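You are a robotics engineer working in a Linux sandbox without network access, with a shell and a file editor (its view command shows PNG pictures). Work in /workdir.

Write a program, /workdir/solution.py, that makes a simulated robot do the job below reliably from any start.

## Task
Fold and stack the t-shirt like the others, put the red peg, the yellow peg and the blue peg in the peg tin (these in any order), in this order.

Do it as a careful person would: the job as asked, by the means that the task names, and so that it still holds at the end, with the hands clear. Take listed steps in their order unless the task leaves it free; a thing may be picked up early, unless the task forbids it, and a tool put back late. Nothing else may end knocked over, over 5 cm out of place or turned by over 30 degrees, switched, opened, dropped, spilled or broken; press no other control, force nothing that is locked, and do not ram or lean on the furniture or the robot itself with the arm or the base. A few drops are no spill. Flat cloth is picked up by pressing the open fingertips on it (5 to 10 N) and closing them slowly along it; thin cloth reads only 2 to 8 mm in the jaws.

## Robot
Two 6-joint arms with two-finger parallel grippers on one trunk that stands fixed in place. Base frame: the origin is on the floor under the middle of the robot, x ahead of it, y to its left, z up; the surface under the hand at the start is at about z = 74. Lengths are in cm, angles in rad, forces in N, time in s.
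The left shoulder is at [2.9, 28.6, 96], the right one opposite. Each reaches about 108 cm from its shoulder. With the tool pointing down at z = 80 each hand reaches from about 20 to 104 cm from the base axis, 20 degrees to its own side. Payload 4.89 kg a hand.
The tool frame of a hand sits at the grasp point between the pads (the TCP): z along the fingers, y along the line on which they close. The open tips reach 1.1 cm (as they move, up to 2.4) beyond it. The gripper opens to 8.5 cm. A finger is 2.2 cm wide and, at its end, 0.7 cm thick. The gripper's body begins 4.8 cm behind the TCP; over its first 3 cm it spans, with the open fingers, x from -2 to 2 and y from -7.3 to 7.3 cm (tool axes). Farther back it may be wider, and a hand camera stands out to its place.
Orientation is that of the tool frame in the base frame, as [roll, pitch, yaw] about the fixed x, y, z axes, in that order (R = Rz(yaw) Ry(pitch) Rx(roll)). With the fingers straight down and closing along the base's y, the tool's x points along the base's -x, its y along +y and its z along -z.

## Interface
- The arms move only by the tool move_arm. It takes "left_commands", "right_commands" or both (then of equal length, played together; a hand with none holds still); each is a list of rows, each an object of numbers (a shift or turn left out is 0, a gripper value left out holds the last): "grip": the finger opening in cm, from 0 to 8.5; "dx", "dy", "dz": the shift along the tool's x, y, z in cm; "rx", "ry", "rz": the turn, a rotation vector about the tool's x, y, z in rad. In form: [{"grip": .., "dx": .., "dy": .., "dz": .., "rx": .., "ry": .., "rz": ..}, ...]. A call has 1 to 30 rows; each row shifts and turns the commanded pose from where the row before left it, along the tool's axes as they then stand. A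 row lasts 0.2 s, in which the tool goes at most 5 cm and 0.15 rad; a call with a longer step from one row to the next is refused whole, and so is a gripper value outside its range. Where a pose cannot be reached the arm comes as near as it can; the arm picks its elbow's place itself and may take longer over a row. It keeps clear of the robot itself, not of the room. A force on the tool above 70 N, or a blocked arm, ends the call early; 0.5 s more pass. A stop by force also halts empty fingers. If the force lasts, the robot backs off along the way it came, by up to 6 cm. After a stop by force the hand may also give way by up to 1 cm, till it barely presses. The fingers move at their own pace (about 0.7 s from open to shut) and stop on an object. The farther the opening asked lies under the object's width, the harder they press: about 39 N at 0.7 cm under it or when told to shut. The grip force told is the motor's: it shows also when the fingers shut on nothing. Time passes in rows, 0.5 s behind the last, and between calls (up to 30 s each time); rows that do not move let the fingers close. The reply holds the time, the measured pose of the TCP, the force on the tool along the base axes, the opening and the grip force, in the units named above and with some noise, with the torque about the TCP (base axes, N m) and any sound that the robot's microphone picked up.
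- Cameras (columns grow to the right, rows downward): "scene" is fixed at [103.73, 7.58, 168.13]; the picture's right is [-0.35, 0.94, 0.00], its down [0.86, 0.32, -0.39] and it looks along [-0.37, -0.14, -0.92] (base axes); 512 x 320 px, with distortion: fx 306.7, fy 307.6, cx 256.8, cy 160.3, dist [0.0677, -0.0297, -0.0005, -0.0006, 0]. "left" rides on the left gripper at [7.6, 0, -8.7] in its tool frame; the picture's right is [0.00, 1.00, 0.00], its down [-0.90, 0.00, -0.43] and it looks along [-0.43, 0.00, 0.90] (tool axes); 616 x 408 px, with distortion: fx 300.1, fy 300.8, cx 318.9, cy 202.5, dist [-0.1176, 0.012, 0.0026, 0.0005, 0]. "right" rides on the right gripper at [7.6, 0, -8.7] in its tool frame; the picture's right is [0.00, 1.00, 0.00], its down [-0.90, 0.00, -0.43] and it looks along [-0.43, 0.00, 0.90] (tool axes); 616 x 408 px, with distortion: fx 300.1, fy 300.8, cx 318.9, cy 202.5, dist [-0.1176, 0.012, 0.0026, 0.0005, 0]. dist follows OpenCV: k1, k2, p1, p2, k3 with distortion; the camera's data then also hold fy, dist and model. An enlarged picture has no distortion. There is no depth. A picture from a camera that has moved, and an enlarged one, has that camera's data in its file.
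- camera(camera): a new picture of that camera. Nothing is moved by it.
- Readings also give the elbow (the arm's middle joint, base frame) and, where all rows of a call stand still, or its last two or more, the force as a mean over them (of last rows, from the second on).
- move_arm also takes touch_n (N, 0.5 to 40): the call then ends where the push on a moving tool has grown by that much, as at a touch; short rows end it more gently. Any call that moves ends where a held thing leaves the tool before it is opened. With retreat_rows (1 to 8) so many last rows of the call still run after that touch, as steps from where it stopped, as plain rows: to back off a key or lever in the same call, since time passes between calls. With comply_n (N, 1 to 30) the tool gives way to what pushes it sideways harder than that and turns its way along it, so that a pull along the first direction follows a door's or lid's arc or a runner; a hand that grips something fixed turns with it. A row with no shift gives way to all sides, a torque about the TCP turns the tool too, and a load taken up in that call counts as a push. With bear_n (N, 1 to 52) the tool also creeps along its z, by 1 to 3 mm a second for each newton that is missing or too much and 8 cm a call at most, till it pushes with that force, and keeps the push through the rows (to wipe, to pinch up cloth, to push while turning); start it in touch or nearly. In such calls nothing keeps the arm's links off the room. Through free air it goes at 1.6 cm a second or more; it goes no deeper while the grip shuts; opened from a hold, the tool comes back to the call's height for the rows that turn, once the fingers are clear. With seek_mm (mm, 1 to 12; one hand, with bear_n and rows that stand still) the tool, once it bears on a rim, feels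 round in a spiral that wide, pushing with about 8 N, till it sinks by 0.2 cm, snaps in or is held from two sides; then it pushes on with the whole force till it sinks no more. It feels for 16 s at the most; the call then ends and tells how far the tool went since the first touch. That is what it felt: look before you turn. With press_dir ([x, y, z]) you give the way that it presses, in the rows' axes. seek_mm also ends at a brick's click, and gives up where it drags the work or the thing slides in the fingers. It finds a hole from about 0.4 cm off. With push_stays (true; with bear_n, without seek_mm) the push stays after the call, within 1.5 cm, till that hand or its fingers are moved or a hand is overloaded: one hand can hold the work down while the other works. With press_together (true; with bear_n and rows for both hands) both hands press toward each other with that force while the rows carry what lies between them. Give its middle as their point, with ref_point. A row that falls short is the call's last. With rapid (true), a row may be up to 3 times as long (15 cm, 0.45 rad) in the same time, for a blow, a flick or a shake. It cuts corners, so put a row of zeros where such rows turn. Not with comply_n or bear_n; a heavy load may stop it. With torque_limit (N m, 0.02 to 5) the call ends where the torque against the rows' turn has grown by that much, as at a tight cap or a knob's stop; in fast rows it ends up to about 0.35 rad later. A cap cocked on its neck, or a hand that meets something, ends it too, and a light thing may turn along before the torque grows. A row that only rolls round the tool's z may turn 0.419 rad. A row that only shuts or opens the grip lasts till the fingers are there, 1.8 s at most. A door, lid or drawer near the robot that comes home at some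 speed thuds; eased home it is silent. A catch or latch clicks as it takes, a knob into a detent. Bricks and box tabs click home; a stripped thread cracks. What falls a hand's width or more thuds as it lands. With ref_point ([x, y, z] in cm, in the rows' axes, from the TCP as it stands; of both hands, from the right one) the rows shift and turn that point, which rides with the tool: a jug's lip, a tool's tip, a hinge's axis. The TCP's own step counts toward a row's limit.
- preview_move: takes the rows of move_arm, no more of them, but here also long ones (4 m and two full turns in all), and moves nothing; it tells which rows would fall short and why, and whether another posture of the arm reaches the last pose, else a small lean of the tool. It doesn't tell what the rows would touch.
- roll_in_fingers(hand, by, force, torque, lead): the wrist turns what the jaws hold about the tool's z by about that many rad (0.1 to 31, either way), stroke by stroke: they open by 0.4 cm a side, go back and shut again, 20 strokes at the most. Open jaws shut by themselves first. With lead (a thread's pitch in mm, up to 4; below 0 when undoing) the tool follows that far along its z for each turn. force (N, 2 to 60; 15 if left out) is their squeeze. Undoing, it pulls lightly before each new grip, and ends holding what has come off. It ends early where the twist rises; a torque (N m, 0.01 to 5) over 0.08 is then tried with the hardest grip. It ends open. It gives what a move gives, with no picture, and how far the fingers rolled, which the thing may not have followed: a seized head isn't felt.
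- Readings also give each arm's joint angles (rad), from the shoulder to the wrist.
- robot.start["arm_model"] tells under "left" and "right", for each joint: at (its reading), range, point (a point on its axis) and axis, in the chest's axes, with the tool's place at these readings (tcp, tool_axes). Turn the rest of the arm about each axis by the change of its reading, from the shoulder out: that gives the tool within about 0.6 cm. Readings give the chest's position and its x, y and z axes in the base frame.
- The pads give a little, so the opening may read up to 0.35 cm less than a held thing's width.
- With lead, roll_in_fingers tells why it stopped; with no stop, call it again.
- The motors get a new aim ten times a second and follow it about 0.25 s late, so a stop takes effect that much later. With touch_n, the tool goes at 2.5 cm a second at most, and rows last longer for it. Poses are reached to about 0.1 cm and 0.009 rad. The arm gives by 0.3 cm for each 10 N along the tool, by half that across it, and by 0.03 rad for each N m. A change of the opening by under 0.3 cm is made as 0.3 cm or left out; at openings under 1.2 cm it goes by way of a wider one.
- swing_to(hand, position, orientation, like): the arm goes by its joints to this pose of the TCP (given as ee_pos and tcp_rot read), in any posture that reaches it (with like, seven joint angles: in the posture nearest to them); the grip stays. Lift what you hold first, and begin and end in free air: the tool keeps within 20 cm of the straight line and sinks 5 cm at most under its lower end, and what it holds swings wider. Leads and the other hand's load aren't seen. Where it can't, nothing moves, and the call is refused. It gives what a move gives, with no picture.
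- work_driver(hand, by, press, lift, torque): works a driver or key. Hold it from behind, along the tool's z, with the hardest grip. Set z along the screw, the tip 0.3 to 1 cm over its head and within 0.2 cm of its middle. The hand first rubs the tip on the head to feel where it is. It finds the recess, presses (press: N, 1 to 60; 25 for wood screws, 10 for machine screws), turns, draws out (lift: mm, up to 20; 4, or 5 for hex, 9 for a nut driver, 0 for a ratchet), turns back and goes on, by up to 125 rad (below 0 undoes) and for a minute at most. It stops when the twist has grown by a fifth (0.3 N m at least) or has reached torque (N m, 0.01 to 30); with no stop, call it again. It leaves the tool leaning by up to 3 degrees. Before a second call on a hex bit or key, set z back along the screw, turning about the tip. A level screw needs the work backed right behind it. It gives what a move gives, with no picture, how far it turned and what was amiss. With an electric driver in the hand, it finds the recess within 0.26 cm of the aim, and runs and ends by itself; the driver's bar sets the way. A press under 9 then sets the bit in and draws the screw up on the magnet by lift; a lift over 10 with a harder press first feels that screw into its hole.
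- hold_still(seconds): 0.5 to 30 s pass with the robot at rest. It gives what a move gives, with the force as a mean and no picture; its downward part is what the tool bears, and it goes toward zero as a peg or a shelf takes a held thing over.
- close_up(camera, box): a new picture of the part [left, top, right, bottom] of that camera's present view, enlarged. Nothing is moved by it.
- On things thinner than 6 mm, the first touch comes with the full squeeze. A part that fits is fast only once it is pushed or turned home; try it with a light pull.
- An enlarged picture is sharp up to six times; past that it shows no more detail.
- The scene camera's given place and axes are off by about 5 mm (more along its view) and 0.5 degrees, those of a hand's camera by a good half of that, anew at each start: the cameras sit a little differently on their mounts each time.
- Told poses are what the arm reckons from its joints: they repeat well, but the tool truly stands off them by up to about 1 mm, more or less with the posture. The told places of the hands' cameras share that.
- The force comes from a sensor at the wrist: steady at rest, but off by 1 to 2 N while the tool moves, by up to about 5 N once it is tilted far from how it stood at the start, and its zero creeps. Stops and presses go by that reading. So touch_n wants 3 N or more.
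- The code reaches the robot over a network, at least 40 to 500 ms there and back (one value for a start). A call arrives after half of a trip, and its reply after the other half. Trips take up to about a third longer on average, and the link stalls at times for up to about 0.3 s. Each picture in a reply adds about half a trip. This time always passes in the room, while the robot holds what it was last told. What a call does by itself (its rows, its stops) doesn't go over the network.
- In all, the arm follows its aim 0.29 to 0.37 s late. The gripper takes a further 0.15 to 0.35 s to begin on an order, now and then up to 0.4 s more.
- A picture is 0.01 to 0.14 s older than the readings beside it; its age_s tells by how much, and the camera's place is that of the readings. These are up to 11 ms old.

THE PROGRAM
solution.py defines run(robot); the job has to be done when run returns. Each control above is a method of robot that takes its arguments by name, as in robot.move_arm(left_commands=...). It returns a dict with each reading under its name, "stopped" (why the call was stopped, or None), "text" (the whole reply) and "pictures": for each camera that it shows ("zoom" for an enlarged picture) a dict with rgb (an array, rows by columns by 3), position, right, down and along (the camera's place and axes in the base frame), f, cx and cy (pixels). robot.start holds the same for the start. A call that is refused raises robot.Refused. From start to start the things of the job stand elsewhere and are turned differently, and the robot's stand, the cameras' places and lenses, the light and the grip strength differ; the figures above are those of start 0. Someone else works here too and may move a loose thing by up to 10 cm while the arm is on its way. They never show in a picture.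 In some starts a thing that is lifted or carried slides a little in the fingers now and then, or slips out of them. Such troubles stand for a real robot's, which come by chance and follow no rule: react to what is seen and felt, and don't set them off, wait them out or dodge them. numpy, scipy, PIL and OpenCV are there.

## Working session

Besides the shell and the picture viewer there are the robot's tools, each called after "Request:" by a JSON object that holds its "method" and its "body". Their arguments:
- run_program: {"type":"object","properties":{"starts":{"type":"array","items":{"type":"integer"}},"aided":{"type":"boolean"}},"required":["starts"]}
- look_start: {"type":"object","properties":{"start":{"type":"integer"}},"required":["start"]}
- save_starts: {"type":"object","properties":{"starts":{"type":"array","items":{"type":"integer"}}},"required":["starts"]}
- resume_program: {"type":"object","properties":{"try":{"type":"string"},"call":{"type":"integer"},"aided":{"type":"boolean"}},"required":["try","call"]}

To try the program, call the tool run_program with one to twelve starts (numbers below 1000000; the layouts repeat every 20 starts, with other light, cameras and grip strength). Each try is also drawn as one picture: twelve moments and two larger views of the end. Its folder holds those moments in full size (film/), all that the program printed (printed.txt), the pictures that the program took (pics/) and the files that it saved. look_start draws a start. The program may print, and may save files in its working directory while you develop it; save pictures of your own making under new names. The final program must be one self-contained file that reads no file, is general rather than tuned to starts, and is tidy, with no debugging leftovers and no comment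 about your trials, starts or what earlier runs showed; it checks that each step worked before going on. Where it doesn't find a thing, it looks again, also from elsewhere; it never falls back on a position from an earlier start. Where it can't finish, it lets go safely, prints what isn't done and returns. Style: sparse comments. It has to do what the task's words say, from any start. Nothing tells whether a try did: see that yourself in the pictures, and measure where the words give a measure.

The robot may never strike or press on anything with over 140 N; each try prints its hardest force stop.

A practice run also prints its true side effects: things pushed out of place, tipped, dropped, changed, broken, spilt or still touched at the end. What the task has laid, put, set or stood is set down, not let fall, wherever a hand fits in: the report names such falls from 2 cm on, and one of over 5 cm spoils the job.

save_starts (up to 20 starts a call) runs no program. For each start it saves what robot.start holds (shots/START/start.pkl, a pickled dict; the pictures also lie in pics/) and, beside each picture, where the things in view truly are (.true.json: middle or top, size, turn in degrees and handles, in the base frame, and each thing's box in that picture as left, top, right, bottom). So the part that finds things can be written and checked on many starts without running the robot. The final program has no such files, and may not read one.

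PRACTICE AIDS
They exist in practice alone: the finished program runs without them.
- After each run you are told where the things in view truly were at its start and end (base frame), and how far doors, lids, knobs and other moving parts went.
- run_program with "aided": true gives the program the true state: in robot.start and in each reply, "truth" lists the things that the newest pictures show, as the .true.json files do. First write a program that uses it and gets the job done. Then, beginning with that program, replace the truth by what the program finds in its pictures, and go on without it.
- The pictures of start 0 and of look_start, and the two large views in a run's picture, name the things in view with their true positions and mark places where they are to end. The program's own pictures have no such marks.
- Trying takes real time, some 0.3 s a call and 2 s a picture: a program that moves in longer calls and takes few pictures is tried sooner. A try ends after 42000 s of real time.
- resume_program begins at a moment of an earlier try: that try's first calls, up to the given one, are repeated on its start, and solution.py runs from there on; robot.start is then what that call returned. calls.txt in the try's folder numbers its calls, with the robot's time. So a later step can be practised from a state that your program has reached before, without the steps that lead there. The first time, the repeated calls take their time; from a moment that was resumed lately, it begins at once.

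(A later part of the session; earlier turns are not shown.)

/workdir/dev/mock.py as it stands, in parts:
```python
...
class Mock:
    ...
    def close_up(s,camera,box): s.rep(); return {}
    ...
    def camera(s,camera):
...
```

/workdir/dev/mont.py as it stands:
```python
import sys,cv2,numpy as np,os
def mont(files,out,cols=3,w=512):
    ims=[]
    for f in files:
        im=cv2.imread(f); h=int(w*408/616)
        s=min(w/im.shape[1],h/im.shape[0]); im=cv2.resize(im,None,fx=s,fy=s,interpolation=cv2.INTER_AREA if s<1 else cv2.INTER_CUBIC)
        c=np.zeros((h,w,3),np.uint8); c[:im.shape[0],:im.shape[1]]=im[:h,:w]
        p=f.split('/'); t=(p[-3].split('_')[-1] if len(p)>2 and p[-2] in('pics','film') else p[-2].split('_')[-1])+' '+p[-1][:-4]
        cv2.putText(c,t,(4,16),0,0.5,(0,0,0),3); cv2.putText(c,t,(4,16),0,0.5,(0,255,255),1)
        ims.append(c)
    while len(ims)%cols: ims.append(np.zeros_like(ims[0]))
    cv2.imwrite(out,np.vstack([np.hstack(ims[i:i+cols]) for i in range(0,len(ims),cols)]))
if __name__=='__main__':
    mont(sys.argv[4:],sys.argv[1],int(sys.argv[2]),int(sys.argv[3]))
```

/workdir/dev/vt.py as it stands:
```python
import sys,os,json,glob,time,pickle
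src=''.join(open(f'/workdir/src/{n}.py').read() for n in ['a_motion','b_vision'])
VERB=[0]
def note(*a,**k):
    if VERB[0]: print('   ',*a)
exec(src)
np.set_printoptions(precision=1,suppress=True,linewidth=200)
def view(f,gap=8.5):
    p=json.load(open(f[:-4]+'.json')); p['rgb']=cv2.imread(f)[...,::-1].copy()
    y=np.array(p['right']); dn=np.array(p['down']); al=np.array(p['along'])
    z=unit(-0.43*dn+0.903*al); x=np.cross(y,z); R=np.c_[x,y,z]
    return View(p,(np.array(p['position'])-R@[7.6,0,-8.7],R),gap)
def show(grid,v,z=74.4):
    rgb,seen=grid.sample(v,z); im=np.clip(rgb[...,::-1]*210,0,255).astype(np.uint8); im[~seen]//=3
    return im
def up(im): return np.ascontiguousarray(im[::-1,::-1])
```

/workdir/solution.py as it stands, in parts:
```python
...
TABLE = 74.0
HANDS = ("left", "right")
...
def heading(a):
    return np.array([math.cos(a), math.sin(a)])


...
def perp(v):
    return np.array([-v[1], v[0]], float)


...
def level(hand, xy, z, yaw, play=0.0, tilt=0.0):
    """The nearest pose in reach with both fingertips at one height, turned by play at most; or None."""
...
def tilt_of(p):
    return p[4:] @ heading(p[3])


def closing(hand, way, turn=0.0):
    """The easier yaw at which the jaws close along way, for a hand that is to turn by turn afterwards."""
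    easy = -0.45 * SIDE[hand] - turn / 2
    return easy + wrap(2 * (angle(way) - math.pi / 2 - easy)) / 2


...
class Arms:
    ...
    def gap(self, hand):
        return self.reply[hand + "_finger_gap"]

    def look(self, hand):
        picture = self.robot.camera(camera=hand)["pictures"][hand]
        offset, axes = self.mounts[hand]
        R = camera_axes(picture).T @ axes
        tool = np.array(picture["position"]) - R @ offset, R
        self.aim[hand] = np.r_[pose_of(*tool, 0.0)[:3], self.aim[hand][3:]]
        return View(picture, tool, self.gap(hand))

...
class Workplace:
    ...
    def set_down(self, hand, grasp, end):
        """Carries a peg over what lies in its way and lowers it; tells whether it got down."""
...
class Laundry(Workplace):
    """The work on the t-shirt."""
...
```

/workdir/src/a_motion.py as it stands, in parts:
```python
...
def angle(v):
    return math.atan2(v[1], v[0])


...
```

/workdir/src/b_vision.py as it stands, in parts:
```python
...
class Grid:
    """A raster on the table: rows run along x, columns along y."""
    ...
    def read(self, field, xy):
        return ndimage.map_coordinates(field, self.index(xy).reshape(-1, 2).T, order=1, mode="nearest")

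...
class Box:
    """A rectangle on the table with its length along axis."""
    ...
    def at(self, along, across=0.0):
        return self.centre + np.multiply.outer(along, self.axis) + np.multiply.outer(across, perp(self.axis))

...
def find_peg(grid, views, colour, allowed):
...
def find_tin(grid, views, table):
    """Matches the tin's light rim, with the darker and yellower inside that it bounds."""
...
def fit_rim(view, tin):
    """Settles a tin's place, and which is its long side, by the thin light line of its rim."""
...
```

```bash
cd /workdir; cp solution.py dev/solution_018.py; cat dev/hook.py | head -80; cat src/b_vision.py | sed -n 1,330p
```

```text
import time as _time
import os as _os
P = {}
np.set_printoptions(precision=1, suppress=True, linewidth=220)
_S = dict(robot=None, t0=_time.time(), n=0, last=_time.time(), pic=0, pile=None, green=None)
_STARTS = %STARTS%
_VARIANTS = %VARIANTS%
_STOP = %STOP%


def _fmt(a):
    if isinstance(a, Box):
        return "Box(%.1f,%.1f %.0fdeg %.1fx%.1f top %.1f)" % (*a.centre, math.degrees(angle(a.axis)), a.length, a.width, a.top)
    if isinstance(a, dict):
        return "{" + " ".join("%s:%s" % (k, _fmt(v)) for k, v in a.items()) + "}"
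    if isinstance(a, (float, np.floating)):
        return "%.2f" % a
    if isinstance(a, np.ndarray) and a.shape == (6,):
        return "[%.1f %.1f %.1f|%.2f|%.2f %.2f]" % tuple(a)
    return str(a)


def note(*a, reply=None, cloth=None):
    if a[0] == "around":
        job = a[1]
        for way, lean, far in ((0, 0, 26), (job.pile.axis, 0.3, 24), (-job.pile.axis, 0.5, 22), (job.pile.axis, 1.1, 20), (-perp(job.pile.axis), 0.9, 22)):
            p = backed(pose(job.pile.centre, job.pile.top + 2, angle(job.pile.axis) + (0 if lean != 0.9 else math.pi / 2), np.multiply(way, lean) * np.ones(2)), far)
            if reaches("right", p):
                job.travel({"right": p}, then=[{"right": p}])
                job.arms.look("right")
        a = a[:1]
    if a[0] == "peek":
        if not P.get("peek", 1):
            return
        if "scene" not in _S:
            _S["scene"] = _S["robot"].start.get("pictures", {}).get("scene") or _S["robot"].camera(camera="scene")["pictures"]["scene"]
        c = _S["scene"]
        tips = [tool_frame(p)[0] for p in _S["arms"].aim.values()]
        at = np.r_[a[1], 78.0] if len(a) > 1 else np.mean([t for h, t in zip(HANDS, tips) if _S["arms"].gap(h) < 7] or tips, axis=0)
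        at[2] = (at[2] + 74) / 2
        q = camera_axes(c) @ (at - c["position"])
        w = min((a[2] if len(a) > 2 else 38) * c["f"] / q[2], 200)
        u, v = np.clip(q[0] / q[2] * c["f"] + c["cx"], w, 511 - w), np.clip(q[1] / q[2] * c["f"] + c["cy"], 0.75 * w, 319 - 0.75 * w)
        reply = _S["robot"].close_up(camera="scene", box=[int(u - w), int(v - 0.75 * w), int(u + w), int(v + 0.75 * w)])
    s = " ".join(map(_fmt, a))
    if reply is not None:
        _S["n"] += 1
        now = _time.time()
        _S["t"] = reply.get("clock", _S.get("t", 0))
        s = "  #%d t=%.1f r=%.0f %s" % (_S["n"], _S["t"], now - _S["last"], s)
        _S["last"] = now
        if a[0] == "move":
            for h, p in a[2].items():
                e = np.array(reply[h + "_ee_pos"]) - tool_frame(p)[0]
                s += " %s(e=%.1f g=%.2f F=%s)" % (h[0], np.linalg.norm(e), reply[h + "_finger_gap"], np.round(reply[h + "_ft_force"]).astype(int))
            if reply["stopped"]:
                s += " STOP " + reply["stopped"][:90]
            for line in reply.get("text", "").splitlines():
                if any(w in line for w in ("short", "sound", "heard", "clear of")):
                    s += " TEXT " + line[:200]
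        else:
            pile = ""
            for t in reply.get("truth") or []:
                if t["name"].startswith("green"):
                    g = " truth %s neck %s open %s top %s" % (t.get("own_corners"), t.get("neck"), t.get("lies_open"), t.get("top_z"))
                    if g != _S["green"]:
                        s += g
                    _S["green"] = g
                if t["name"].startswith("folded"):
                    pile += " %s %s %s/%s" % (t["name"].split()[1], t["centre"], t["yaw"] + 90, t["tilt"])
            if pile and pile != _S["pile"]:
                s += pile
                _S["pile"] = pile
    if cloth is not None:
        _S["pic"] += 1
        ims = []
        for (v, z), (rgb, seen) in list(cloth.grid.samples.items())[-2:]:
            im = np.clip(rgb[..., ::-1] * 260, 0, 255).astype(np.uint8)


# Seeing

SHIRT_OUTLINE = np.array([(0, 0), (0, 15), (22.8, 15), (21.2, 18), (29.2, 24.1), (36.7, 13.9), (40, 6), (41, 5.2),
                          (39.3, 2.5), (39, 0)])   # half of it: up from the hem, out from the middle
TIN = np.array([13.0, 11.0, 4.5])
PEGS = ("red", "yellow", "blue")


class View:
    """A hand camera's picture, scaled so that the table top is white."""

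    def __init__(self, picture, tool, gap):
        self.tool, self.gap = tool, gap
        self.at = np.array(picture["position"], float)
        self.axes = camera_axes(picture)
        self.focal = np.array([picture["f"], picture.get("fy", picture["f"])])
        self.centre = np.array([picture["cx"], picture["cy"]])
        self.lens = np.array(picture.get("dist", np.zeros(5)), float)
        rgb = picture["rgb"].astype(np.float32)
        px = rgb[::4, ::4].reshape(-1, 3)
        pale = px.min(1)
        lo, hi = np.percentile(pale, [80, 95])
        self.rgb = rgb / np.median(px[(pale >= lo) & (pale <= hi)], axis=0)

    def sample(self, points):
        """Colours at an array of places, and where the picture shows them clear of the fingers."""
        ray = (points - self.at).astype(np.float32)
        q = ray @ self.axes.T.astype(np.float32)
        depth = np.maximum(q[..., 2], 1e-2)
        x, y = q[..., 0] / depth, q[..., 1] / depth
        r2 = np.minimum(x * x + y * y, 3.0)
        k1, k2, p1, p2, k3 = self.lens
        g = 1 + r2 * (k1 + r2 * (k2 + r2 * k3))
        u = (x * g + 2 * p1 * x * y + p2 * (r2 + 2 * x * x)) * self.focal[0] + self.centre[0]
        v = (y * g + p1 * (r2 + 2 * y * y) + 2 * p2 * x * y) * self.focal[1] + self.centre[1]
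        rows, cols = self.rgb.shape[:2]
        seen = (r2 < 2.4) & (u > 1) & (u < cols - 2) & (v > 1) & (v < rows - 2)
        tcp, R = self.tool
        eye, d = R.T @ (self.at - tcp), ray @ R.astype(np.float32)
        tips = TIP - shortfall(self.gap) + 0.7
        for plane, end, free in ((1.3, tips, 0.5), (-1.3, tips, 0.5), (2.2, -1.5, 1.3), (2.2, -4.0, 9.0)):
            t = (plane - eye[0]) / np.minimum(d[..., 0], -1e-3)
            seen &= (eye[2] + t * d[..., 2] > end) | (np.abs(eye[1] + t * d[..., 1]) < self.gap / 2 - free)
        return cv2.remap(self.rgb, u.astype(np.float32), v.astype(np.float32), cv2.INTER_LINEAR), seen


class Grid:
    """A raster on the table: rows run along x, columns along y."""

    def __init__(self, centre, half, cell):
        self.cell = cell
        self.origin = np.asarray(centre[:2], float) - half
        shape = np.round(2 * np.broadcast_to(half, 2) / cell).astype(int) + 1
        self.xy = self.origin + cell * np.indices(shape).transpose(1, 2, 0)
        self.samples = {}

    def sample(self, view, z):
        if (view, z) not in self.samples:
            self.samples[view, z] = view.sample(np.dstack([self.xy, np.full(self.xy.shape[:2], z)]))
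        return self.samples[view, z]

    def index(self, xy):
        return (np.asarray(xy) - self.origin) / self.cell

    def read(self, field, xy):
        return ndimage.map_coordinates(field, self.index(xy).reshape(-1, 2).T, order=1, mode="nearest")

    def agreed(self, views, z, test):
        """Cells that pass the test in every view that shows them, and cells that some view shows."""
        shown = np.zeros(self.xy.shape[:2], bool)
        passed = ~shown
        for view in views:
            rgb, seen = self.sample(view, z)
            passed &= test(*rgb.transpose(2, 0, 1)) | ~seen
            shown |= seen
        return passed & shown, shown

    def disc(self, radius):
        n = 2 * max(round(radius / self.cell), 1) + 1
        return cv2.getStructuringElement(cv2.MORPH_ELLIPSE, (n, n))

    def morph(self, mask, how, radius):
        return cv2.morphologyEx(mask.astype(np.uint8), how, self.disc(radius)) > 0

    def blobs(self, mask, least_area):
        count, labels, stats, _ = cv2.connectedComponentsWithStats(mask.astype(np.uint8))
        order = sorted(range(1, count), key=lambda i: -stats[i, 4])
        return [labels == i for i in order if stats[i, 4] * self.cell ** 2 >= least_area]


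COLOURS = {
    "green": lambda r, g, b: (g > 1.3 * r + 0.01) & (g > 1.2 * b + 0.01),
    "blue": lambda r, g, b: (b > 1.6 * r + 0.02) & (b > 1.25 * g + 0.02),
    "red": lambda r, g, b: (r > 2.6 * g + 0.03) & (r > 2.4 * b + 0.03),
    "yellow": lambda r, g, b: (g > 1.9 * b + 0.06) & (r > 0.95 * g) & (r < 1.6 * g),
    "pale": lambda r, g, b: (np.minimum(np.minimum(r, g), b) > 0.45) & (np.abs(r - b) < 0.2 * g),
}


def is_shirt(r, g, b):
    return COLOURS["green"](r, g, b) | ((g > 1.6 * b + 0.04) & (r < 1.3 * g))


class Box:
    """A rectangle on the table with its length along axis."""

    def __init__(self, centre, axis, length, width, top=TABLE):
        self.centre, self.axis = np.array(centre, float), unit(axis)
        self.length, self.width, self.top = length, width, top

    @classmethod
    def around(cls, points):
        centre, size, turn = cv2.minAreaRect(points.astype(np.float32))
        axis = heading(math.radians(turn))
        return cls(centre, axis if size[0] > size[1] else perp(axis), max(size), min(size))

    def local(self, xy):
        return (np.asarray(xy) - self.centre) @ np.array([self.axis, perp(self.axis)]).T

    def at(self, along, across=0.0):
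        return self.centre + np.multiply.outer(along, self.axis) + np.multiply.outer(across, perp(self.axis))

    def corners(self):
        return self.at(np.array([1, 1, -1, -1]) * self.length / 2, np.array([1, -1, -1, 1]) * self.width / 2)

    def distance(self, xy):
        return np.linalg.norm(np.maximum(np.abs(self.local(xy)) - [self.length / 2, self.width / 2], 0), axis=-1)

    def grown(self, by):
        return Box(self.centre, self.axis, self.length + 2 * by, self.width + 2 * by, self.top)

    def moved(self, centre, axis=None):
        return Box(centre, self.axis if axis is None else axis, self.length, self.width, self.top)


def find_table(grid, views):
    """The x of the near edge and the y of the left one."""
    pale = np.zeros(grid.xy.shape[:2], bool)
    for view in views:
        pale |= grid.agreed([view], TABLE, COLOURS["pale"])[0]
    found = grid.blobs(grid.morph(pale, cv2.MORPH_OPEN, 1.5), 2000)
    if not found:
        return None
    top = found[0]
    near = np.median(np.where(top, grid.xy[..., 0], np.inf).min(0)[top.any(0)])
    rows = top.any(1) & (grid.xy[:, 0, 0] < near + 50)
    return float(near), float(np.percentile(np.where(top, grid.xy[..., 1], -np.inf).max(1)[rows], 75))


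def find_peg(grid, views, colour, allowed):
    mask = grid.agreed(views, TABLE + 1.0, COLOURS[colour])[0]
    best = None
    for blob in grid.blobs(grid.morph(mask, cv2.MORPH_CLOSE, 0.4), 3.0):
        points = grid.xy[blob]
        middle = points.mean(0)
        axis = np.linalg.eigh(np.cov(points.T))[1][:, 1]
        local = (points - middle) @ np.array([axis, perp(axis)]).T
        length, width = np.ptp(local, axis=0)
        if 4.5 < length < 10 and 0.7 < width < 3.8 and allowed(middle):
            peg = Box(middle + axis * (local[:, 0].max() + local[:, 0].min()) / 2, axis, length, 2.1)
            if best is None or abs(length - 8) < abs(best.length - 8):
                best = peg
    return best


def beyond_rim(cell, turn):
    """For a square of cells around a tin's middle, how far each lies outside its rounded rim."""
    n = round(10 / cell)
    offsets = (np.indices((2 * n + 1, 2 * n + 1)).transpose(1, 2, 0) - n) * cell
    q = np.abs(Box((0, 0), heading(turn), 0, 0).local(offsets)) - TIN[:2] / 2 + 1.4
    return np.linalg.norm(np.maximum(q, 0), axis=2) + np.minimum(q.max(2), 0) - 1.4


def find_tin(grid, views, table):
    """Matches the tin's light rim, with the darker and yellower inside that it bounds."""
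    layers = []
    for view in views:
        rgb, seen = grid.sample(view, TABLE + TIN[2])
        r, g, b = np.log(rgb + 0.05).transpose(2, 0, 1)
        behind = grid.xy + (grid.xy - view.at[:2]) * TIN[2] / (view.at[2] - TABLE - TIN[2])
        seen = seen & (table.distance(behind) == 0)
        usable = (seen & (g > -1.6) & (np.abs(r - g) < 0.35) & (np.abs(g - b) < 0.8)).astype(np.float32)
        layers.append((g * usable, np.clip(g - b, 0, 0.25) * usable, usable))
    best = (0.0, None)
    for turn in np.arange(0, math.pi, math.pi / 36):
        depth = beyond_rim(grid.cell, turn)
        bands = [np.exp(-((depth + 0.15) / 0.25) ** 2), np.exp(-((depth + 0.9) / 0.35) ** 2),
                 depth < -1, (depth > 1) & (depth < 3)]
        bands = [(band / band.sum()).astype(np.float32) for band in bands]
        total = count = 0
        for light, yellow, usable in layers:
            cover = [cv2.filter2D(usable, -1, band) for band in bands]
            rim, wall, inside, around = (cv2.filter2D(image, -1, band) / np.maximum(c, 0.05)
                                         for image, band, c in zip((light, light, yellow, yellow), bands, cover))
            whole = (cover[0] > 0.8) & (cover[1] > 0.55) & (cover[2] > 0.15) & (cover[3] > 0.3)
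            total = total + whole * (rim - wall + inside - around)
            count = count + whole
        score = total / np.maximum(count, 1)
        cell = np.unravel_index(np.argmax(score), score.shape)
        if score[cell] > best[0]:
            best = (score[cell], Box(grid.xy[cell], heading(turn), TIN[0], TIN[1], TABLE + TIN[2]))
    note("tin score", best[0])
    return best[1] if best[0] > 0.12 else None


def fit_rim(view, tin):
    """Settles a tin's place, and which is its long side, by the thin light line of its rim."""
    grid = Grid(tin.centre, 14, 0.125)
    light = np.log(grid.sample(view, tin.top)[0].min(2) + 0.1)
    fine, coarse = (cv2.GaussianBlur(light, None, sigma / grid.cell) for sigma in (0.12, 0.5))
    ridge, nearby = np.tanh((fine - coarse) / 0.06), np.linalg.norm(grid.xy - tin.centre, axis=2) < 4
    best = (0.4, tin)
    for turn in angle(tin.axis) + np.radians(np.r_[-10:11:2, 80:101:2]):
        band = np.exp(-((beyond_rim(grid.cell, turn) + 0.2) / 0.13) ** 2)
        score = nearby * cv2.filter2D(ridge, -1, (band / band.sum()).astype(np.float32))
        cell = np.unravel_index(np.argmax(score), score.shape)
        if score[cell] > best[0]:
            best = (score[cell], tin.moved(grid.xy[cell], heading(turn)))
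    note("rim score", best[0])
    return best[1]


def is_stacked(r, g, b):
    return COLOURS["green"](r, g, b) | COLOURS["blue"](r, g, b)


def find_pile(grid, views, top, test=COLOURS["blue"]):
    """The top of the pile, with the axis toward its collar."""
    mask = grid.agreed(views, top, test)[0]
    found = grid.blobs(grid.morph(mask, cv2.MORPH_OPEN, 0.4), 150)
    if not found:
        return None
    points = grid.xy[ndimage.binary_fill_holes(found[0])]
    pile = Box.around(points)
    along = pile.local(points)[:, 0]
    # The shoulders slope, so the collar's end is the emptier one.
    if np.sum(along > pile.length / 2 - 1.5) > np.sum(along < 1.5 - pile.length / 2):
        pile.axis = -pile.axis
    pile.top = top
    return pile


class Cloth:
    """The shirt's outline as it lies, and what shows of the print on its front."""

    def __init__(self, grid, mask, printed, shown):
        self.grid = grid
        self.points = grid.xy[mask]
        self.centre = self.points.mean(0)
        self.unseen = grid.xy[grid.morph(mask, cv2.MORPH_DILATE, 0.75) & ~shown]
        self.print = grid.xy[printed & mask]
        self.print_area = len(self.print) * grid.cell ** 2
        self.depth = (ndimage.distance_transform_edt(mask) - ndimage.distance_transform_edt(~mask)
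                      - (mask - 0.5)) * grid.cell
        line = max(cv2.findContours(mask.astype(np.uint8), cv2.RETR_EXTERNAL, cv2.CHAIN_APPROX_NONE)[0], key=len)
        line = ndimage.gaussian_filter1d(grid.origin + line[:, 0, ::-1] * grid.cell, 1.0, axis=0, mode="wrap")
        run = np.r_[0, np.cumsum(np.linalg.norm(np.diff(line, axis=0), axis=1))]
        self.edge = np.stack([np.interp(np.arange(0, run[-1], 0.25), run, c) for c in line.T], 1)

    @classmethod
    def find(cls, grid, views, z=TABLE + 0.4):
        green, shown = grid.agreed(views, z, COLOURS["green"])
        found = grid.blobs(grid.morph(green, cv2.MORPH_CLOSE, 0.5), 80)
        if not found:
            return None
        hull = np.zeros(green.shape, np.uint8)
        cv2.fillConvexPoly(hull, cv2.convexHull(np.argwhere(found[0])[:, ::-1].astype(np.int32)), 1)
        mask = found[0] | (grid.agreed(views, z, is_shirt)[0] & (hull > 0))
        mask = ndimage.binary_fill_holes(grid.morph(mask, cv2.MORPH_CLOSE, 0.4))
        mask = grid.blobs(grid.morph(mask, cv2.MORPH_OPEN, 0.25), 1)[0]
        return cls(grid, mask, grid.agreed(views, z, COLOURS["yellow"])[0], shown)

    def inside(self, xy):
        """How deep places lie inside the outline; below 0 outside it."""
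        return self.grid.read(self.depth, xy)

    def tip(self, score):
        """The place on the outline that scores best, and the way it points."""
        end = self.edge[score > score.max() - 0.25]
        end = end[np.linalg.norm(end - self.edge[np.argmax(score)], axis=1) < 3].mean(0)
        near = self.points[np.linalg.norm(self.points - end, axis=1) < 4]
        return end, unit(end - near.mean(0))

    def farthest(self, xy):
        return self.tip(np.linalg.norm(self.edge - xy, axis=1))

    def extreme(self, way, near=None, within=5.0):
        score = self.edge @ unit(way)
        if near is not None:
            score = score - 5 * np.maximum(np.linalg.norm(self.edge - near, axis=1) - within, 0)
        return self.tip(score)

    def box(self, way):
        """The least rectangle around it, with the axis that lies nearest to way."""
        box = Box.around(self.points)
        turn = wrap(4 * (angle(box.axis) - angle(way))) / 4
        box = box.moved(box.centre, heading(angle(way) + turn))
        box.length, box.width = np.ptp(box.local(self.points), axis=0)
        return box

    def bulge(self, box):
        """How far anything sticks out of the sides or the foot of a folded shirt."""
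        u, v = box.local(self.points).T
        worst = 0.0
        for out, along, size in ((v, u, box.length), (-v, u, box.length), (-u, v, box.width)):
            edge = [out[np.abs(along - t) < 0.5].max(initial=0) for t in np.linspace(-0.35, 0.35, 12) * size]
            worst = max(worst, out.max() - np.median(edge))
        return worst

    def corners(self, span=3.5, widest=2.3):
        """Indices and angles of the outline's convex corners."""
        k = round(span / 0.25)
        a, b = np.roll(self.edge, k, 0) - self.edge, np.roll(self.edge, -k, 0) - self.edge
        opening = np.arccos(np.clip((a * b).sum(1) / np.linalg.norm(a, axis=1) / np.linalg.norm(b, axis=1), -1, 1))
        opening[self.inside(self.edge + (a + b) / 3) < 0] = math.pi
        sharpest = opening <= ndimage.minimum_filter1d(opening, 2 * k + 1, mode="wrap")
        return [(i, opening[i]) for i in np.flatnonzero(sharpest & (opening < widest))]

    def hem(self):
        """The hem's corners and the way up the body: a straight edge of its length between two square corners."""
        best, n = (1.8, None), len(self.edge)
        for (i, _), (j, _) in itertools.permutations(self.corners(), 2):
            a, b = self.edge[i], self.edge[j]
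            width = dist(a, b)
            if not 24.5 < width < 32.5 or (j - i) % n * 0.25 > width + 6:
                continue
            along = unit(b - a)
            up = perp(along) * np.sign(perp(along) @ (self.centre - a))
```

```bash
cd /workdir; cat > dev/t316.py <<'E'
exec(open('/workdir/dev/vt.py').read())
P='/workdir/runs/018_start316/pics/'
table=Box((60,0),(1,0),200,200)
for n in ['015_left','219_left','235_left','255_left','257_left']:
    v=view(P+n+'.png'); g=Grid((v.at[0]+8,v.at[1]),19,0.2)
    t=fit_rim(v,find_tin(g,[v],table)); print(n,t.centre.round(2),round(math.degrees(angle(t.axis)),1))
for n in ['238_left','261_left']:
    v=view(P+n+'.png'); g=Grid((v.at[0]+8,v.at[1]),19,0.2)
    p=find_peg(g,[v],'yellow',lambda xy:True); print(n,p.centre.round(2),round(math.degrees(angle(p.axis)),1),p.length)
E
python3 dev/t316.py; sed -n 80,140p dev/hook.py
```

```text
015_left [76.9 42.2] 50.0
219_left [76.6 41.8] 50.0
235_left [76.5 41.7] 50.0
255_left [71.2 45.8] 63.0
257_left [71.2 45.8] 63.0
238_left [91.9 30.6] 178.7 8.030463609908733
261_left [91.9 30.4] 178.6 8.03766913426615
            im = np.clip(rgb[..., ::-1] * 260, 0, 255).astype(np.uint8)
            im[~seen] //= 3
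            for q in cloth.grid.index(cloth.edge[::3]):
                cv2.circle(im, (int(round(q[1])), int(round(q[0]))), 0, (255, 0, 255), -1)
            ims.append(im[::-1, ::-1])
        cv2.imwrite("map%02d.png" % _S["pic"], np.hstack(ims))
        s += " map%02d" % _S["pic"]
    with open("log.txt", "a") as f:
        f.write(s + "\n")
    if _STOP and reply is not None and (_S["t"] > _STOP[0] or _time.time() - _S["t0"] > _STOP[1]):
        raise SystemError("stop")


class _Resumed:
    def __init__(self, robot):
        self._r = robot
        rep = robot.hold_still(seconds=0.5)
        pics = {h: robot.camera(camera=h)["pictures"][h] for h in HANDS}
        self.start = {**rep, "pictures": pics}

    def __getattr__(self, n):
        return getattr(self._r, n)


_run = run
_init = Arms.__init__


def _arms(self, robot):
    _init(self, robot)
    _S["arms"] = self


Arms.__init__ = _arms
_play = Arms._play


def _faulty(self, track, hands, options):
    import inspect
    names = [f.function for f in inspect.stack(0)]
    for fault in P.get("faults", []):
        where, nth, part, lose = fault
        if where in names and len(track) > 8 and not options and all(self.gap(h) < 1.5 for h in lose):
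            fault[1] -= 1
            if nth == 1:
                _play(self, track[:int(part * len(track))], hands, options)
                note("FAULT", fault)
                for g in (2.5, 0.0):
                    _play(self, [{h: (self.aim[h], g) for h in lose}] + [{h: (self.aim[h], None) for h in lose}] * 3, lose, {})
                return False
    return _play(self, track, hands, options)


Arms._play = _faulty


def run(robot):
    _S["robot"] = robot
    try:
        if "experiment" in globals():
            note("wall", _time.strftime("%H:%M:%S"))
```

```bash
cd /workdir; cat dev/solution_018.py > solution.py; cat >> solution.py <<'E'


class _Resumed:
    def __init__(self, robot):
        self._r = robot
        pics = {h: robot.camera(camera=h)["pictures"][h] for h in HANDS}
        self.start = {**robot.start, "pictures": pics}

    def __getattr__(self, n):
        return getattr(self._r, n)


def run(robot):
    def show(tag):
        r = robot.camera(camera="scene")
        print(tag, [(t["name"], t.get("centre"), t.get("yaw")) for t in r.get("truth") or [] if "peg" in t["name"]])

    show("resumed")
    job = Laundry(_Resumed(robot))
    job.tin = Box((76.5, 41.7), heading(math.radians(50)), 13, 11, TABLE + 4.5)
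    job.pile = Box((70, -30), (1, 0), 23, 19, TABLE + 8)
    grasp = job.arms.aim["left"].copy()
    print("grasp", grasp.round(2), job.arms.gap("left"))
    goal = Box(job.tin.at(3.1), perp(job.tin.axis), 8, 2.1, TABLE + 0.4)
    end = level("left", goal.centre, goal.top + 0.3, closing("left", perp(goal.axis)), 0.3, np.clip(tilt_of(grasp), -0.4, 0.4))
    print("end", end.round(2))
    move = job.arms.move

    def watched(*legs, **options):
        ok = move(*legs, **options)
        print([leg["left"].round(1).tolist() for leg in legs], ok, job.arms.reply["left_ft_force"], job.arms.reply["stopped"])
        show("after")
        job.arms.look("left")
        robot.close_up(camera="scene", box=[290, 60, 450, 180])
        return ok

    job.arms.move = watched
    print("down", job.set_down("left", grasp, end))
E
python3 -c "import ast;ast.parse(open('solution.py').read())"
```

```text
(no output)
```

Request:
{"method": "resume_program", "body": {"try": "018_start316", "call": 207, "aided": true}}

```text
start 316: the program ran to its end; ended at 400 s after 15 calls; force stops 0; side effects: wl peg1 is still touched; picture: runs/019_start316/film.png
truly, at the start (base frame, cm): green t-shirt middle [72.0, -5.2, 77.0], its own corners (two of the hem, then the upper outer ends) [[69.3, -2.7, 74.1], [72.5, 2.2, 74.2], [69.3, -0.4, 76.3], [75.1, -6.6, 74.1]], the middle of its top edge [77.7, -0.8, 74.3], 21% lying open; red peg middle [61.1, 9.3, 74.8], turned 86.0 degrees; tin top [77.2, 42.6, 74.4], turned 50.0 degrees; yellow peg middle [85.6, 18.8, 74.8], turned 148.0 degrees; blue peg middle [53.4, 11.6, 74.8], turned 146.0 degrees; peg tin middle [77.2, 42.6, 76.2], turned 50.0 degrees; folded blue t-shirt middle [73.9, -29.8, 77.1], turned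 -86.0 degrees; folded yellow t-shirt middle [75.2, -30.3, 75.0], turned -89.0 degrees
truly, at the end (base frame, cm): green t-shirt middle [72.4, -29.2, 79.7], its own corners (two of the hem, then the upper outer ends) [[79.5, -27.8, 78.9], [78.3, -32.5, 79.5], [79.4, -31.7, 79.2], [78.8, -23.5, 79.5]], the middle of its top edge [83.8, -28.3, 79.0], 27% lying open; red peg middle [71.1, 41.8, 75.2], turned 152.0 degrees; tin top [72.4, 45.1, 74.4], turned 62.0 degrees; yellow peg middle [78.7, 44.0, 79.2], turned 140.0 degrees; blue peg middle [49.8, -25.1, 74.8], turned -179.0 degrees; peg tin middle [72.4, 45.1, 76.2], turned 62.0 degrees
resumed [('red peg', [74.8, 39.1, 75.2], 140.0), ('yellow peg', [92.4, 30.6, 74.8], 180.0), ('blue peg', [49.8, -25.1, 74.8], -179.0), ('peg tin', [76.8, 42.0, 76.2], 50.0)]
grasp [92.08 30.63 74.34 -0.    0.   -0.  ] 2.0
end [78.49 44.07 74.7  -0.7   0.   -0.  ]
[[92.1, 30.6, 76.8, -0.0, 0.0, -0.0], [88.7, 34.0, 79.7, -0.2, 0.0, -0.0], [85.3, 37.4, 79.7, -0.4, 0.0, -0.0], [81.9, 40.7, 79.7, -0.5, 0.0, -0.0], [78.5, 44.1, 79.7, -0.7, 0.0, -0.0]] True [2.4, -0.7, 2.4] None
after [('red peg', [71.0, 41.7, 75.2], 152.0), ('yellow peg', [78.6, 43.9, 79.2], 140.0), ('blue peg', [49.8, -25.1, 74.8], -179.0), ('peg tin', [72.4, 45.0, 76.2], 62.0)]
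[[78.5, 44.1, 79.7, -0.7, 0.0, -0.0]] True [0.1, -2.9, 6.9] None
after [('red peg', [71.1, 41.8, 75.2], 152.0), ('yellow peg', [78.7, 44.0, 79.2], 140.0), ('blue peg', [49.8, -25.1, 74.8], -179.0), ('peg tin', [72.4, 45.1, 76.2], 62.0)]
[[78.5, 44.1, 74.7, -0.7, 0.0, -0.0]] False [0.5, -0.2, 0.9] stopped in row 3 (left hand): the force on the tool changed by as much as was asked; the commanded pose now lies on the row's line, as far along as the tool got
after [('red peg', [71.1, 41.8, 75.2], 152.0), ('yellow peg', [78.7, 44.0, 79.2], 140.0), ('blue peg', [49.8, -25.1, 74.8], -179.0), ('peg tin', [72.4, 45.1, 76.2], 62.0)]
down False
```

```bash
cd /workdir; cp solution.py dev/probe_316.py; cp dev/solution_018.py solution.py; cmp solution.py runs/018_start316/solution.py && echo restored; ls runs/019_start316/pics | grep png; cat runs/019_start316/calls.txt | tail -18; python3 dev/mont.py v/a.png 3 616 $(ls runs/019_start316/pics/*_left.png runs/019_start316/pics/*zoom*.png 2>/dev/null)
```

```text
restored
244_scene.png
245_left.png
246_right.png
248_scene.png
249_left.png
250_zoom.png
252_scene.png
253_left.png
254_zoom.png
256_scene.png
257_left.png
258_zoom.png
205 389.7 s move_arm
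206 391.6 s move_arm
207 393.1 s move_arm
208 393.2 s camera
209 393.4 s camera
210 393.5 s camera
211 396.1 s move_arm
212 396.3 s camera
213 396.4 s camera
214 396.6 s close_up
215 397.6 s move_arm
216 397.7 s camera
217 397.9 s camera
218 398.1 s close_up
219 399.3 s move_arm
220 399.4 s camera
221 399.6 s camera
222 399.8 s close_up
```

View /workdir/v/a.png

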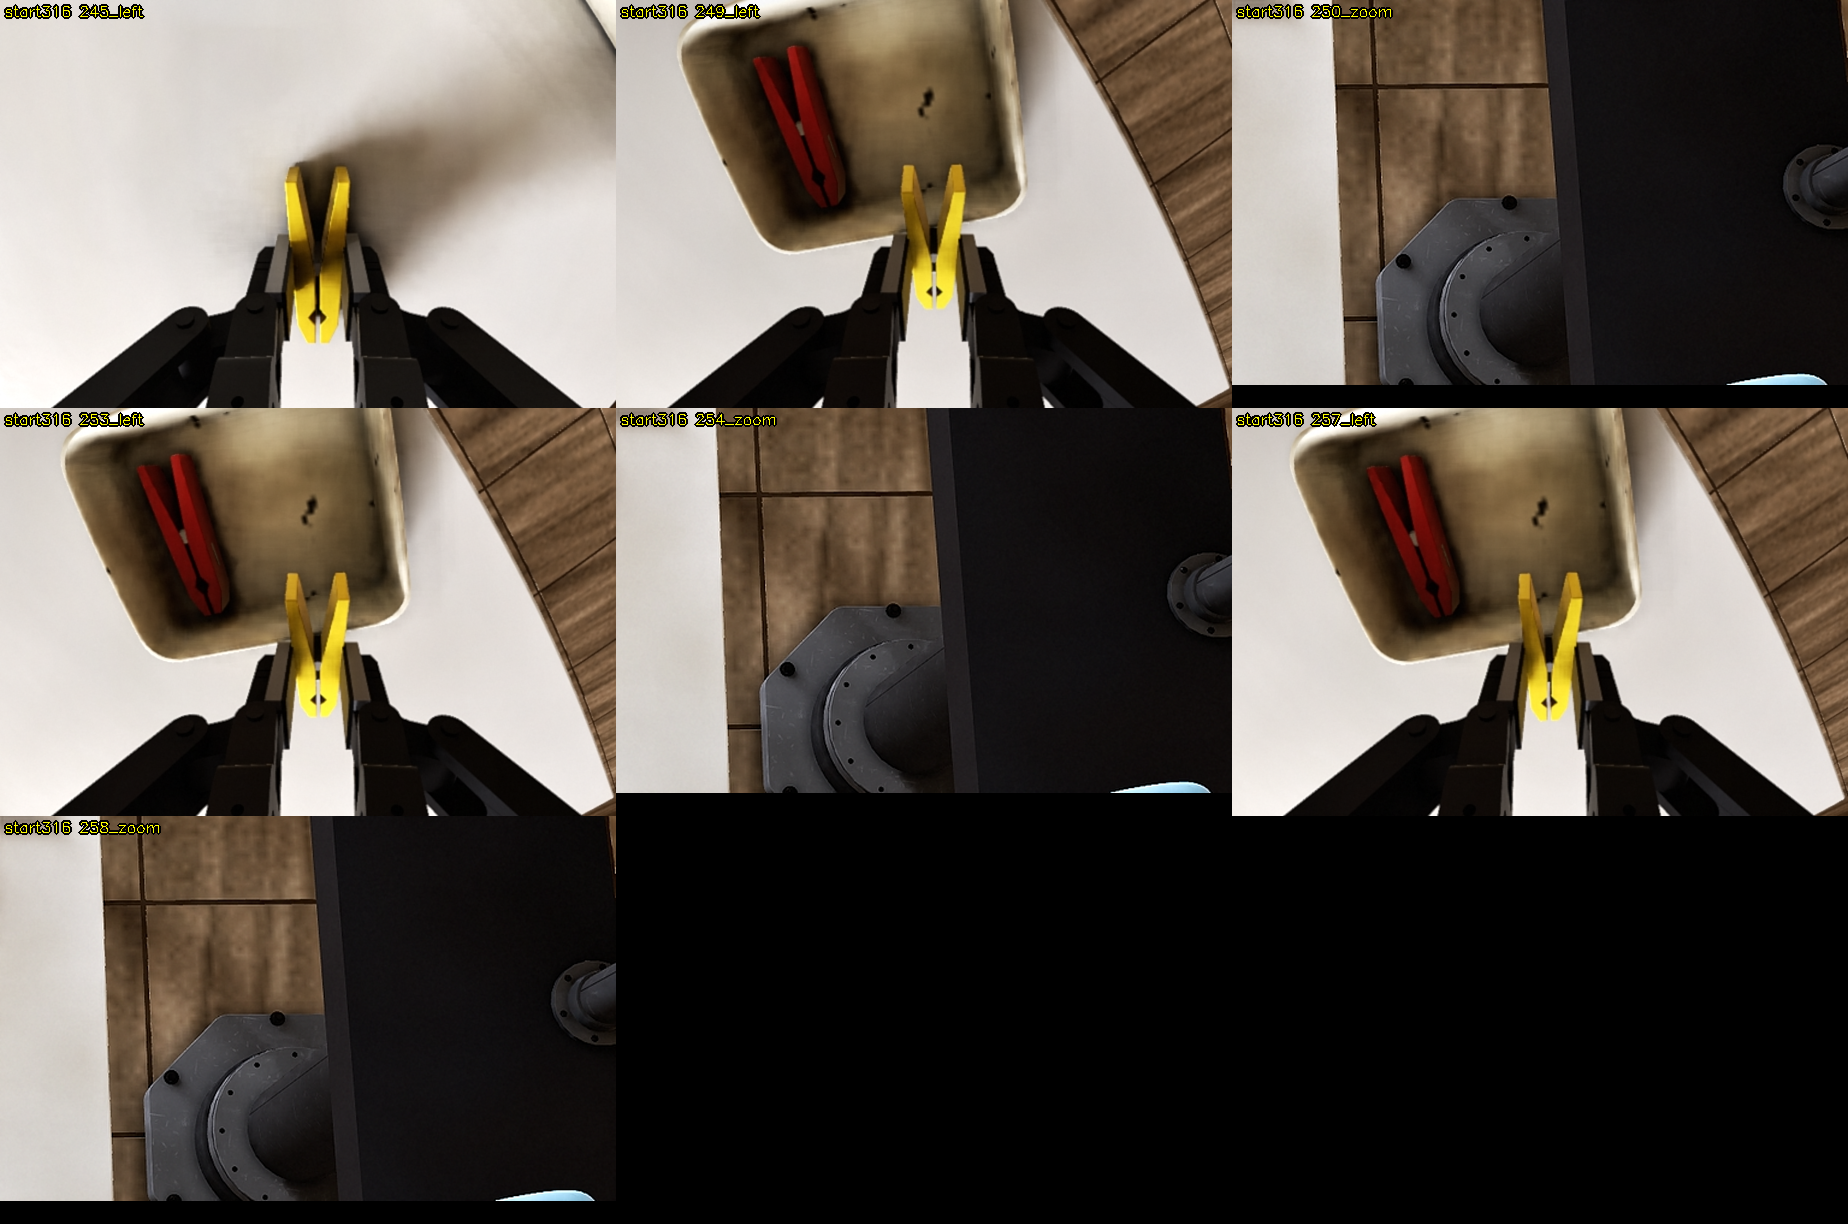

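```bash
cd /workdir; cat dev/looks.py; python3 dev/looks.py v/a.png 018_start308 2>&1 | tail -40; ls runs/018_start308/film; awk '{printf "%s:%s:%s ", $1,$2,substr($4,1,1)} END{print ""}' runs/018_start308/calls.txt | fold -w 220; ls runs/018_start308/pics | grep png | tr '\n' ' '
```

```text
exec(open('/workdir/dev/vt.py').read())
X0=[38,39.5,38.5,49.5,39,43.5,39,39.5,39.5,39.5,34.5,40,49,39,38.5,44.5,39.5,39.5,49.5,44.5]
def looks(d):
    F=sorted(glob.glob(f'/workdir/runs/{d}/pics/*.png'))[3:]; out=[]
    for a,b in zip(F,F[1:]):
        if a.endswith('left.png') and b.endswith('right.png') and int(b[-13:-10])==int(a[-12:-9])+1:
            va,vb=view(a),view(b)
            tips=[v.tool[0]+2.4*v.tool[1][:,2] for v in(va,vb)]
            if abs(tips[0][2]-125)<1 and abs(dist(*tips)-32)<1.5: out.append((a[-12:-9],np.mean(tips,0)[:2]+(5,0),[va,vb]))
    return out
def pic(v,frame,half=(27,28),cell=.15,z=74.4,mid=20):
    u,w=np.arange(half[0],-half[0],-cell)+mid,np.arange(half[1],-half[1],-cell); P=frame.at(*np.meshgrid(u,w,indexing='ij'))
    rgb,_=v.sample(np.dstack([P,np.full(P.shape[:2],z)])); g=COLOURS['green'](*rgb.transpose(2,0,1)); im=np.clip(rgb[...,::-1]*230,0,255)
    G=rgb[...,1]; im[g]=np.clip(((G[g]/np.median(G[g])-1)*1.5+1)[:,None]*[90,160,90],0,255)
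    return np.ascontiguousarray(im.astype(np.uint8)),lambda a,b:(int(round((half[1]-b)/cell)),int(round((half[0]+mid-a)/cell)))
if __name__=='__main__':
    rows=[]
    for d in sys.argv[2:]:
        L=looks(d); C=[Cloth.find(Grid(at,np.array([42,50]),.25),V) for n,at,V in L]
        print(d,' '.join('%d%s'%(len(c.points)/16,'*'*int(c.print_area>3)) for c in C if c))
        k=max(i for i,c in enumerate(C) if c and len(c.points)/16>1150); shirt,mis,sl=C[k].fit_shirt(C[k].hem()); print('   fit %.2f %.0f'%(mis,sl),shirt.centre,round(math.degrees(angle(shirt.axis))))
        ims=[]
        for j in (list(range(k,len(L)))+[len(L)-1]*4)[:5]:
            im,px=pic(L[j][2][1],shirt)
            for b in(-8.7,0,8.7): cv2.line(im,px(-5,b),px(46,b),(0,0,255),1)
            cv2.putText(im,d[-3:]+':'+L[j][0],(3,14),0,.5,(0,0,255),1); ims.append(im)
        rows.append(np.hstack(ims))
    cv2.imwrite(sys.argv[1],np.vstack(rows))
018_start308 287 481 492 854 1061 1289 960 648 358 373* 255 263* 465* 602* 749 1262 899* 963 1295 1287 990 659 355
   fit 0.75 27 [84.5  1.6] -178
00_0s.png
01_44s.png
02_69s.png
03_99s.png
04_127s.png
05_169s.png
06_218s.png
07_279s.png
08_350s.png
09_465s.png
10_575s.png
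11_680s.png
1:1.8:m 2:2.0:c 3:2.4:c 4:4.2:m 5:4.4:c 6:4.8:c 7:25.6:m 8:25.8:c 9:28.3:m 10:32.8:m 11:34.3:m 12:36.4:m 13:36.6:c 14:38.5:m 15:40.0:m 16:42.1:m 17:43.8:m 18:45.3:m 19:46.4:m 20:48.3:m 21:50.5:m 22:52.8:m 23:53.0:c 24:55
.3:m 25:56.8:m 26:58.8:m 27:60.3:m 28:63.8:m 29:64.9:m 30:66.8:m 31:69.1:m 32:71.5:m 33:71.7:c 34:73.7:m 35:75.2:m 36:77.3:m 37:78.7:m 38:81.8:m 39:82.9:m 40:84.8:m 41:87.1:m 42:89.2:m 43:89.4:c 44:89.7:c 45:91.7:m 46:92
.0:c 47:92.3:c 48:94.8:m 49:95.1:c 50:95.4:c 51:98.8:m 52:102.0:m 53:105.5:m 54:109.2:m 55:111.5:m 56:114.5:m 57:114.8:c 58:115.1:c 59:118.5:m 60:122.3:m 61:126.8:m 62:130.7:m 63:133.0:m 64:136.0:m 65:136.2:c 66:136.6:c 
67:140.2:m 68:147.1:m 69:150.3:m 70:154.1:m 71:156.3:m 72:158.5:m 73:158.7:c 74:159.1:c 75:161.9:m 76:168.8:m 77:172.3:m 78:174.7:m 79:178.4:m 80:180.7:m 81:183.3:m 82:183.5:c 83:183.8:c 84:186.3:m 85:193.2:m 86:196.9:m 
87:202.0:m 88:204.6:m 89:206.2:m 90:208.1:m 91:208.3:c 92:208.7:c 93:211.3:m 94:214.3:m 95:217.6:m 96:220.2:m 97:222.2:m 98:222.5:c 99:222.8:c 100:225.5:m 101:228.8:m 102:231.9:m 103:235.4:m 104:237.9:m 105:238.2:c 106:2
38.5:c 107:241.0:m 108:243.3:m 109:248.0:m 110:250.5:m 111:252.7:m 112:252.9:c 113:253.2:c 114:255.5:m 115:255.7:c 116:257.8:m 117:260.9:m 118:262.2:m 119:263.6:m 120:263.9:c 121:266.3:m 122:270.0:m 123:275.9:m 124:279.4
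:m 125:282.2:m 126:284.2:m 127:284.5:c 128:285.7:m 129:285.9:c 130:286.2:c 131:287.5:m 132:287.7:c 133:288.1:c 134:289.4:m 135:289.6:c 136:289.9:c 137:291.3:m 138:292.3:m 139:294.0:m 140:296.8:m 141:297.0:c 142:297.4:c 1
43:299.9:m 144:304.1:m 145:307.0:m 146:309.9:m 147:312.8:m 148:315.1:m 149:317.9:m 150:318.1:c 151:318.5:c 152:321.7:m 153:321.9:c 154:323.9:m 155:327.9:m 156:329.2:m 157:330.7:m 158:330.9:c 159:333.6:m 160:333.9:c 161:3
34.2:c 162:336.9:m 163:340.0:m 164:344.0:m 165:347.7:m 166:350.0:m 167:352.3:m 168:352.5:c 169:352.9:c 170:356.2:m 171:363.1:m 172:367.6:m 173:371.5:m 174:373.8:m 175:376.8:m 176:377.0:c 177:377.3:c 178:380.9:m 179:383.6
:m 180:386.9:m 181:388.9:m 182:392.6:m 183:394.9:m 184:396.9:m 185:397.1:c 186:397.4:c 187:400.1:m 188:407.0:m 189:410.5:m 190:412.7:m 191:416.4:m 192:418.9:m 193:420.7:m 194:421.0:c 195:421.3:c 196:424.2:m 197:431.1:m 1
98:434.4:m 199:437.2:m 200:440.9:m 201:443.4:m 202:445.2:m 203:445.5:c 204:445.8:c 205:448.7:m 206:455.6:m 207:459.1:m 208:461.4:m 209:465.0:m 210:467.3:m 211:469.4:m 212:469.6:c 213:470.0:c 214:472.4:m 215:479.3:m 216:4
83.0:m 217:487.9:m 218:490.5:m 219:492.0:m 220:494.2:m 221:494.4:c 222:494.7:c 223:497.2:m 224:504.1:m 225:508.0:m 226:512.9:m 227:515.4:m 228:516.9:m 229:519.7:m 230:519.9:c 231:520.3:c 232:523.9:m 233:526.2:m 234:529.4
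:m 235:532.0:m 236:534.1:m 237:534.3:c 238:534.6:c 239:537.3:m 240:539.6:m 241:543.3:m 242:545.8:m 243:547.9:m 244:548.1:c 245:548.5:c 246:550.9:m 247:553.2:m 248:557.9:m 249:560.9:m 250:563.1:m 251:563.3:c 252:563.6:c 2
53:565.9:m 254:566.1:c 255:568.2:m 256:571.9:m 257:573.2:m 258:574.7:m 259:574.9:c 260:577.4:m 261:580.3:m 262:586.0:m 263:589.5:m 264:592.2:m 265:595.1:m 266:595.3:c 267:597.2:m 268:598.5:m 269:601.4:m 270:605.6:m 271:6
07.5:m 272:607.8:c 273:610.2:m 274:610.4:c 275:611.9:c 276:613.9:m 277:614.1:c 278:616.0:m 279:617.5:m 280:619.6:m 281:621.1:m 282:623.6:m 283:624.7:m 284:627.6:m 285:629.6:m 286:631.8:m 287:632.0:c 288:633.6:c 289:635.7
:m 290:636.0:c 291:638.0:m 292:639.5:m 293:641.5:m 294:643.2:m 295:646.3:m 296:647.4:m 297:650.3:m 298:652.6:m 299:654.8:m 300:655.0:c 301:656.4:c 302:658.2:m 303:658.4:c 304:660.3:m 305:661.8:m 306:663.9:m 307:665.4:m 3
08:668.2:m 309:669.3:m 310:672.2:m 311:674.3:m 312:676.4:m 313:676.6:c 314:678.2:c 315:680.3:m 
000_left.png 000_right.png 000_scene.png 002_left.png 003_right.png 005_left.png 006_right.png 009_right.png 015_left.png 028_left.png 041_left.png 054_left.png 055_right.png 057_left.png 058_right.png 061_left.png 062_right.png 072_left.png 073_right.png 083_left.png 084_right.png 093_left.png 094_right.png 104_left.png 105_right.png 115_left.png 116_right.png 123_left.png 124_right.png 131_left.png 132_right.png 139_left.png 140_right.png 142_right.png 148_right.png 156_right.png 158_left.png 159_right.png 161_left.png 162_right.png 164_left.png 165_right.png 171_left.png 172_right.png 181_left.png 182_right.png 184_right.png 190_right.png 192_left.png 193_right.png 201_left.png 202_right.png 210_left.png 211_right.png 220_left.png 221_right.png 230_left.png 231_right.png 240_left.png 241_right.png 250_left.png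 251_right.png 260_left.png 261_right.png 270_left.png 271_right.png 277_left.png 278_right.png 285_left.png 286_right.png 292_left.png 293_right.png 295_right.png 301_right.png 308_right.png 315_right.png 317_left.png 318_left.png 320_left.png 330_left.png 331_left.png 333_left.png 344_left.png 345_left.png 347_left.png 358_left.png 359_left.png 
```

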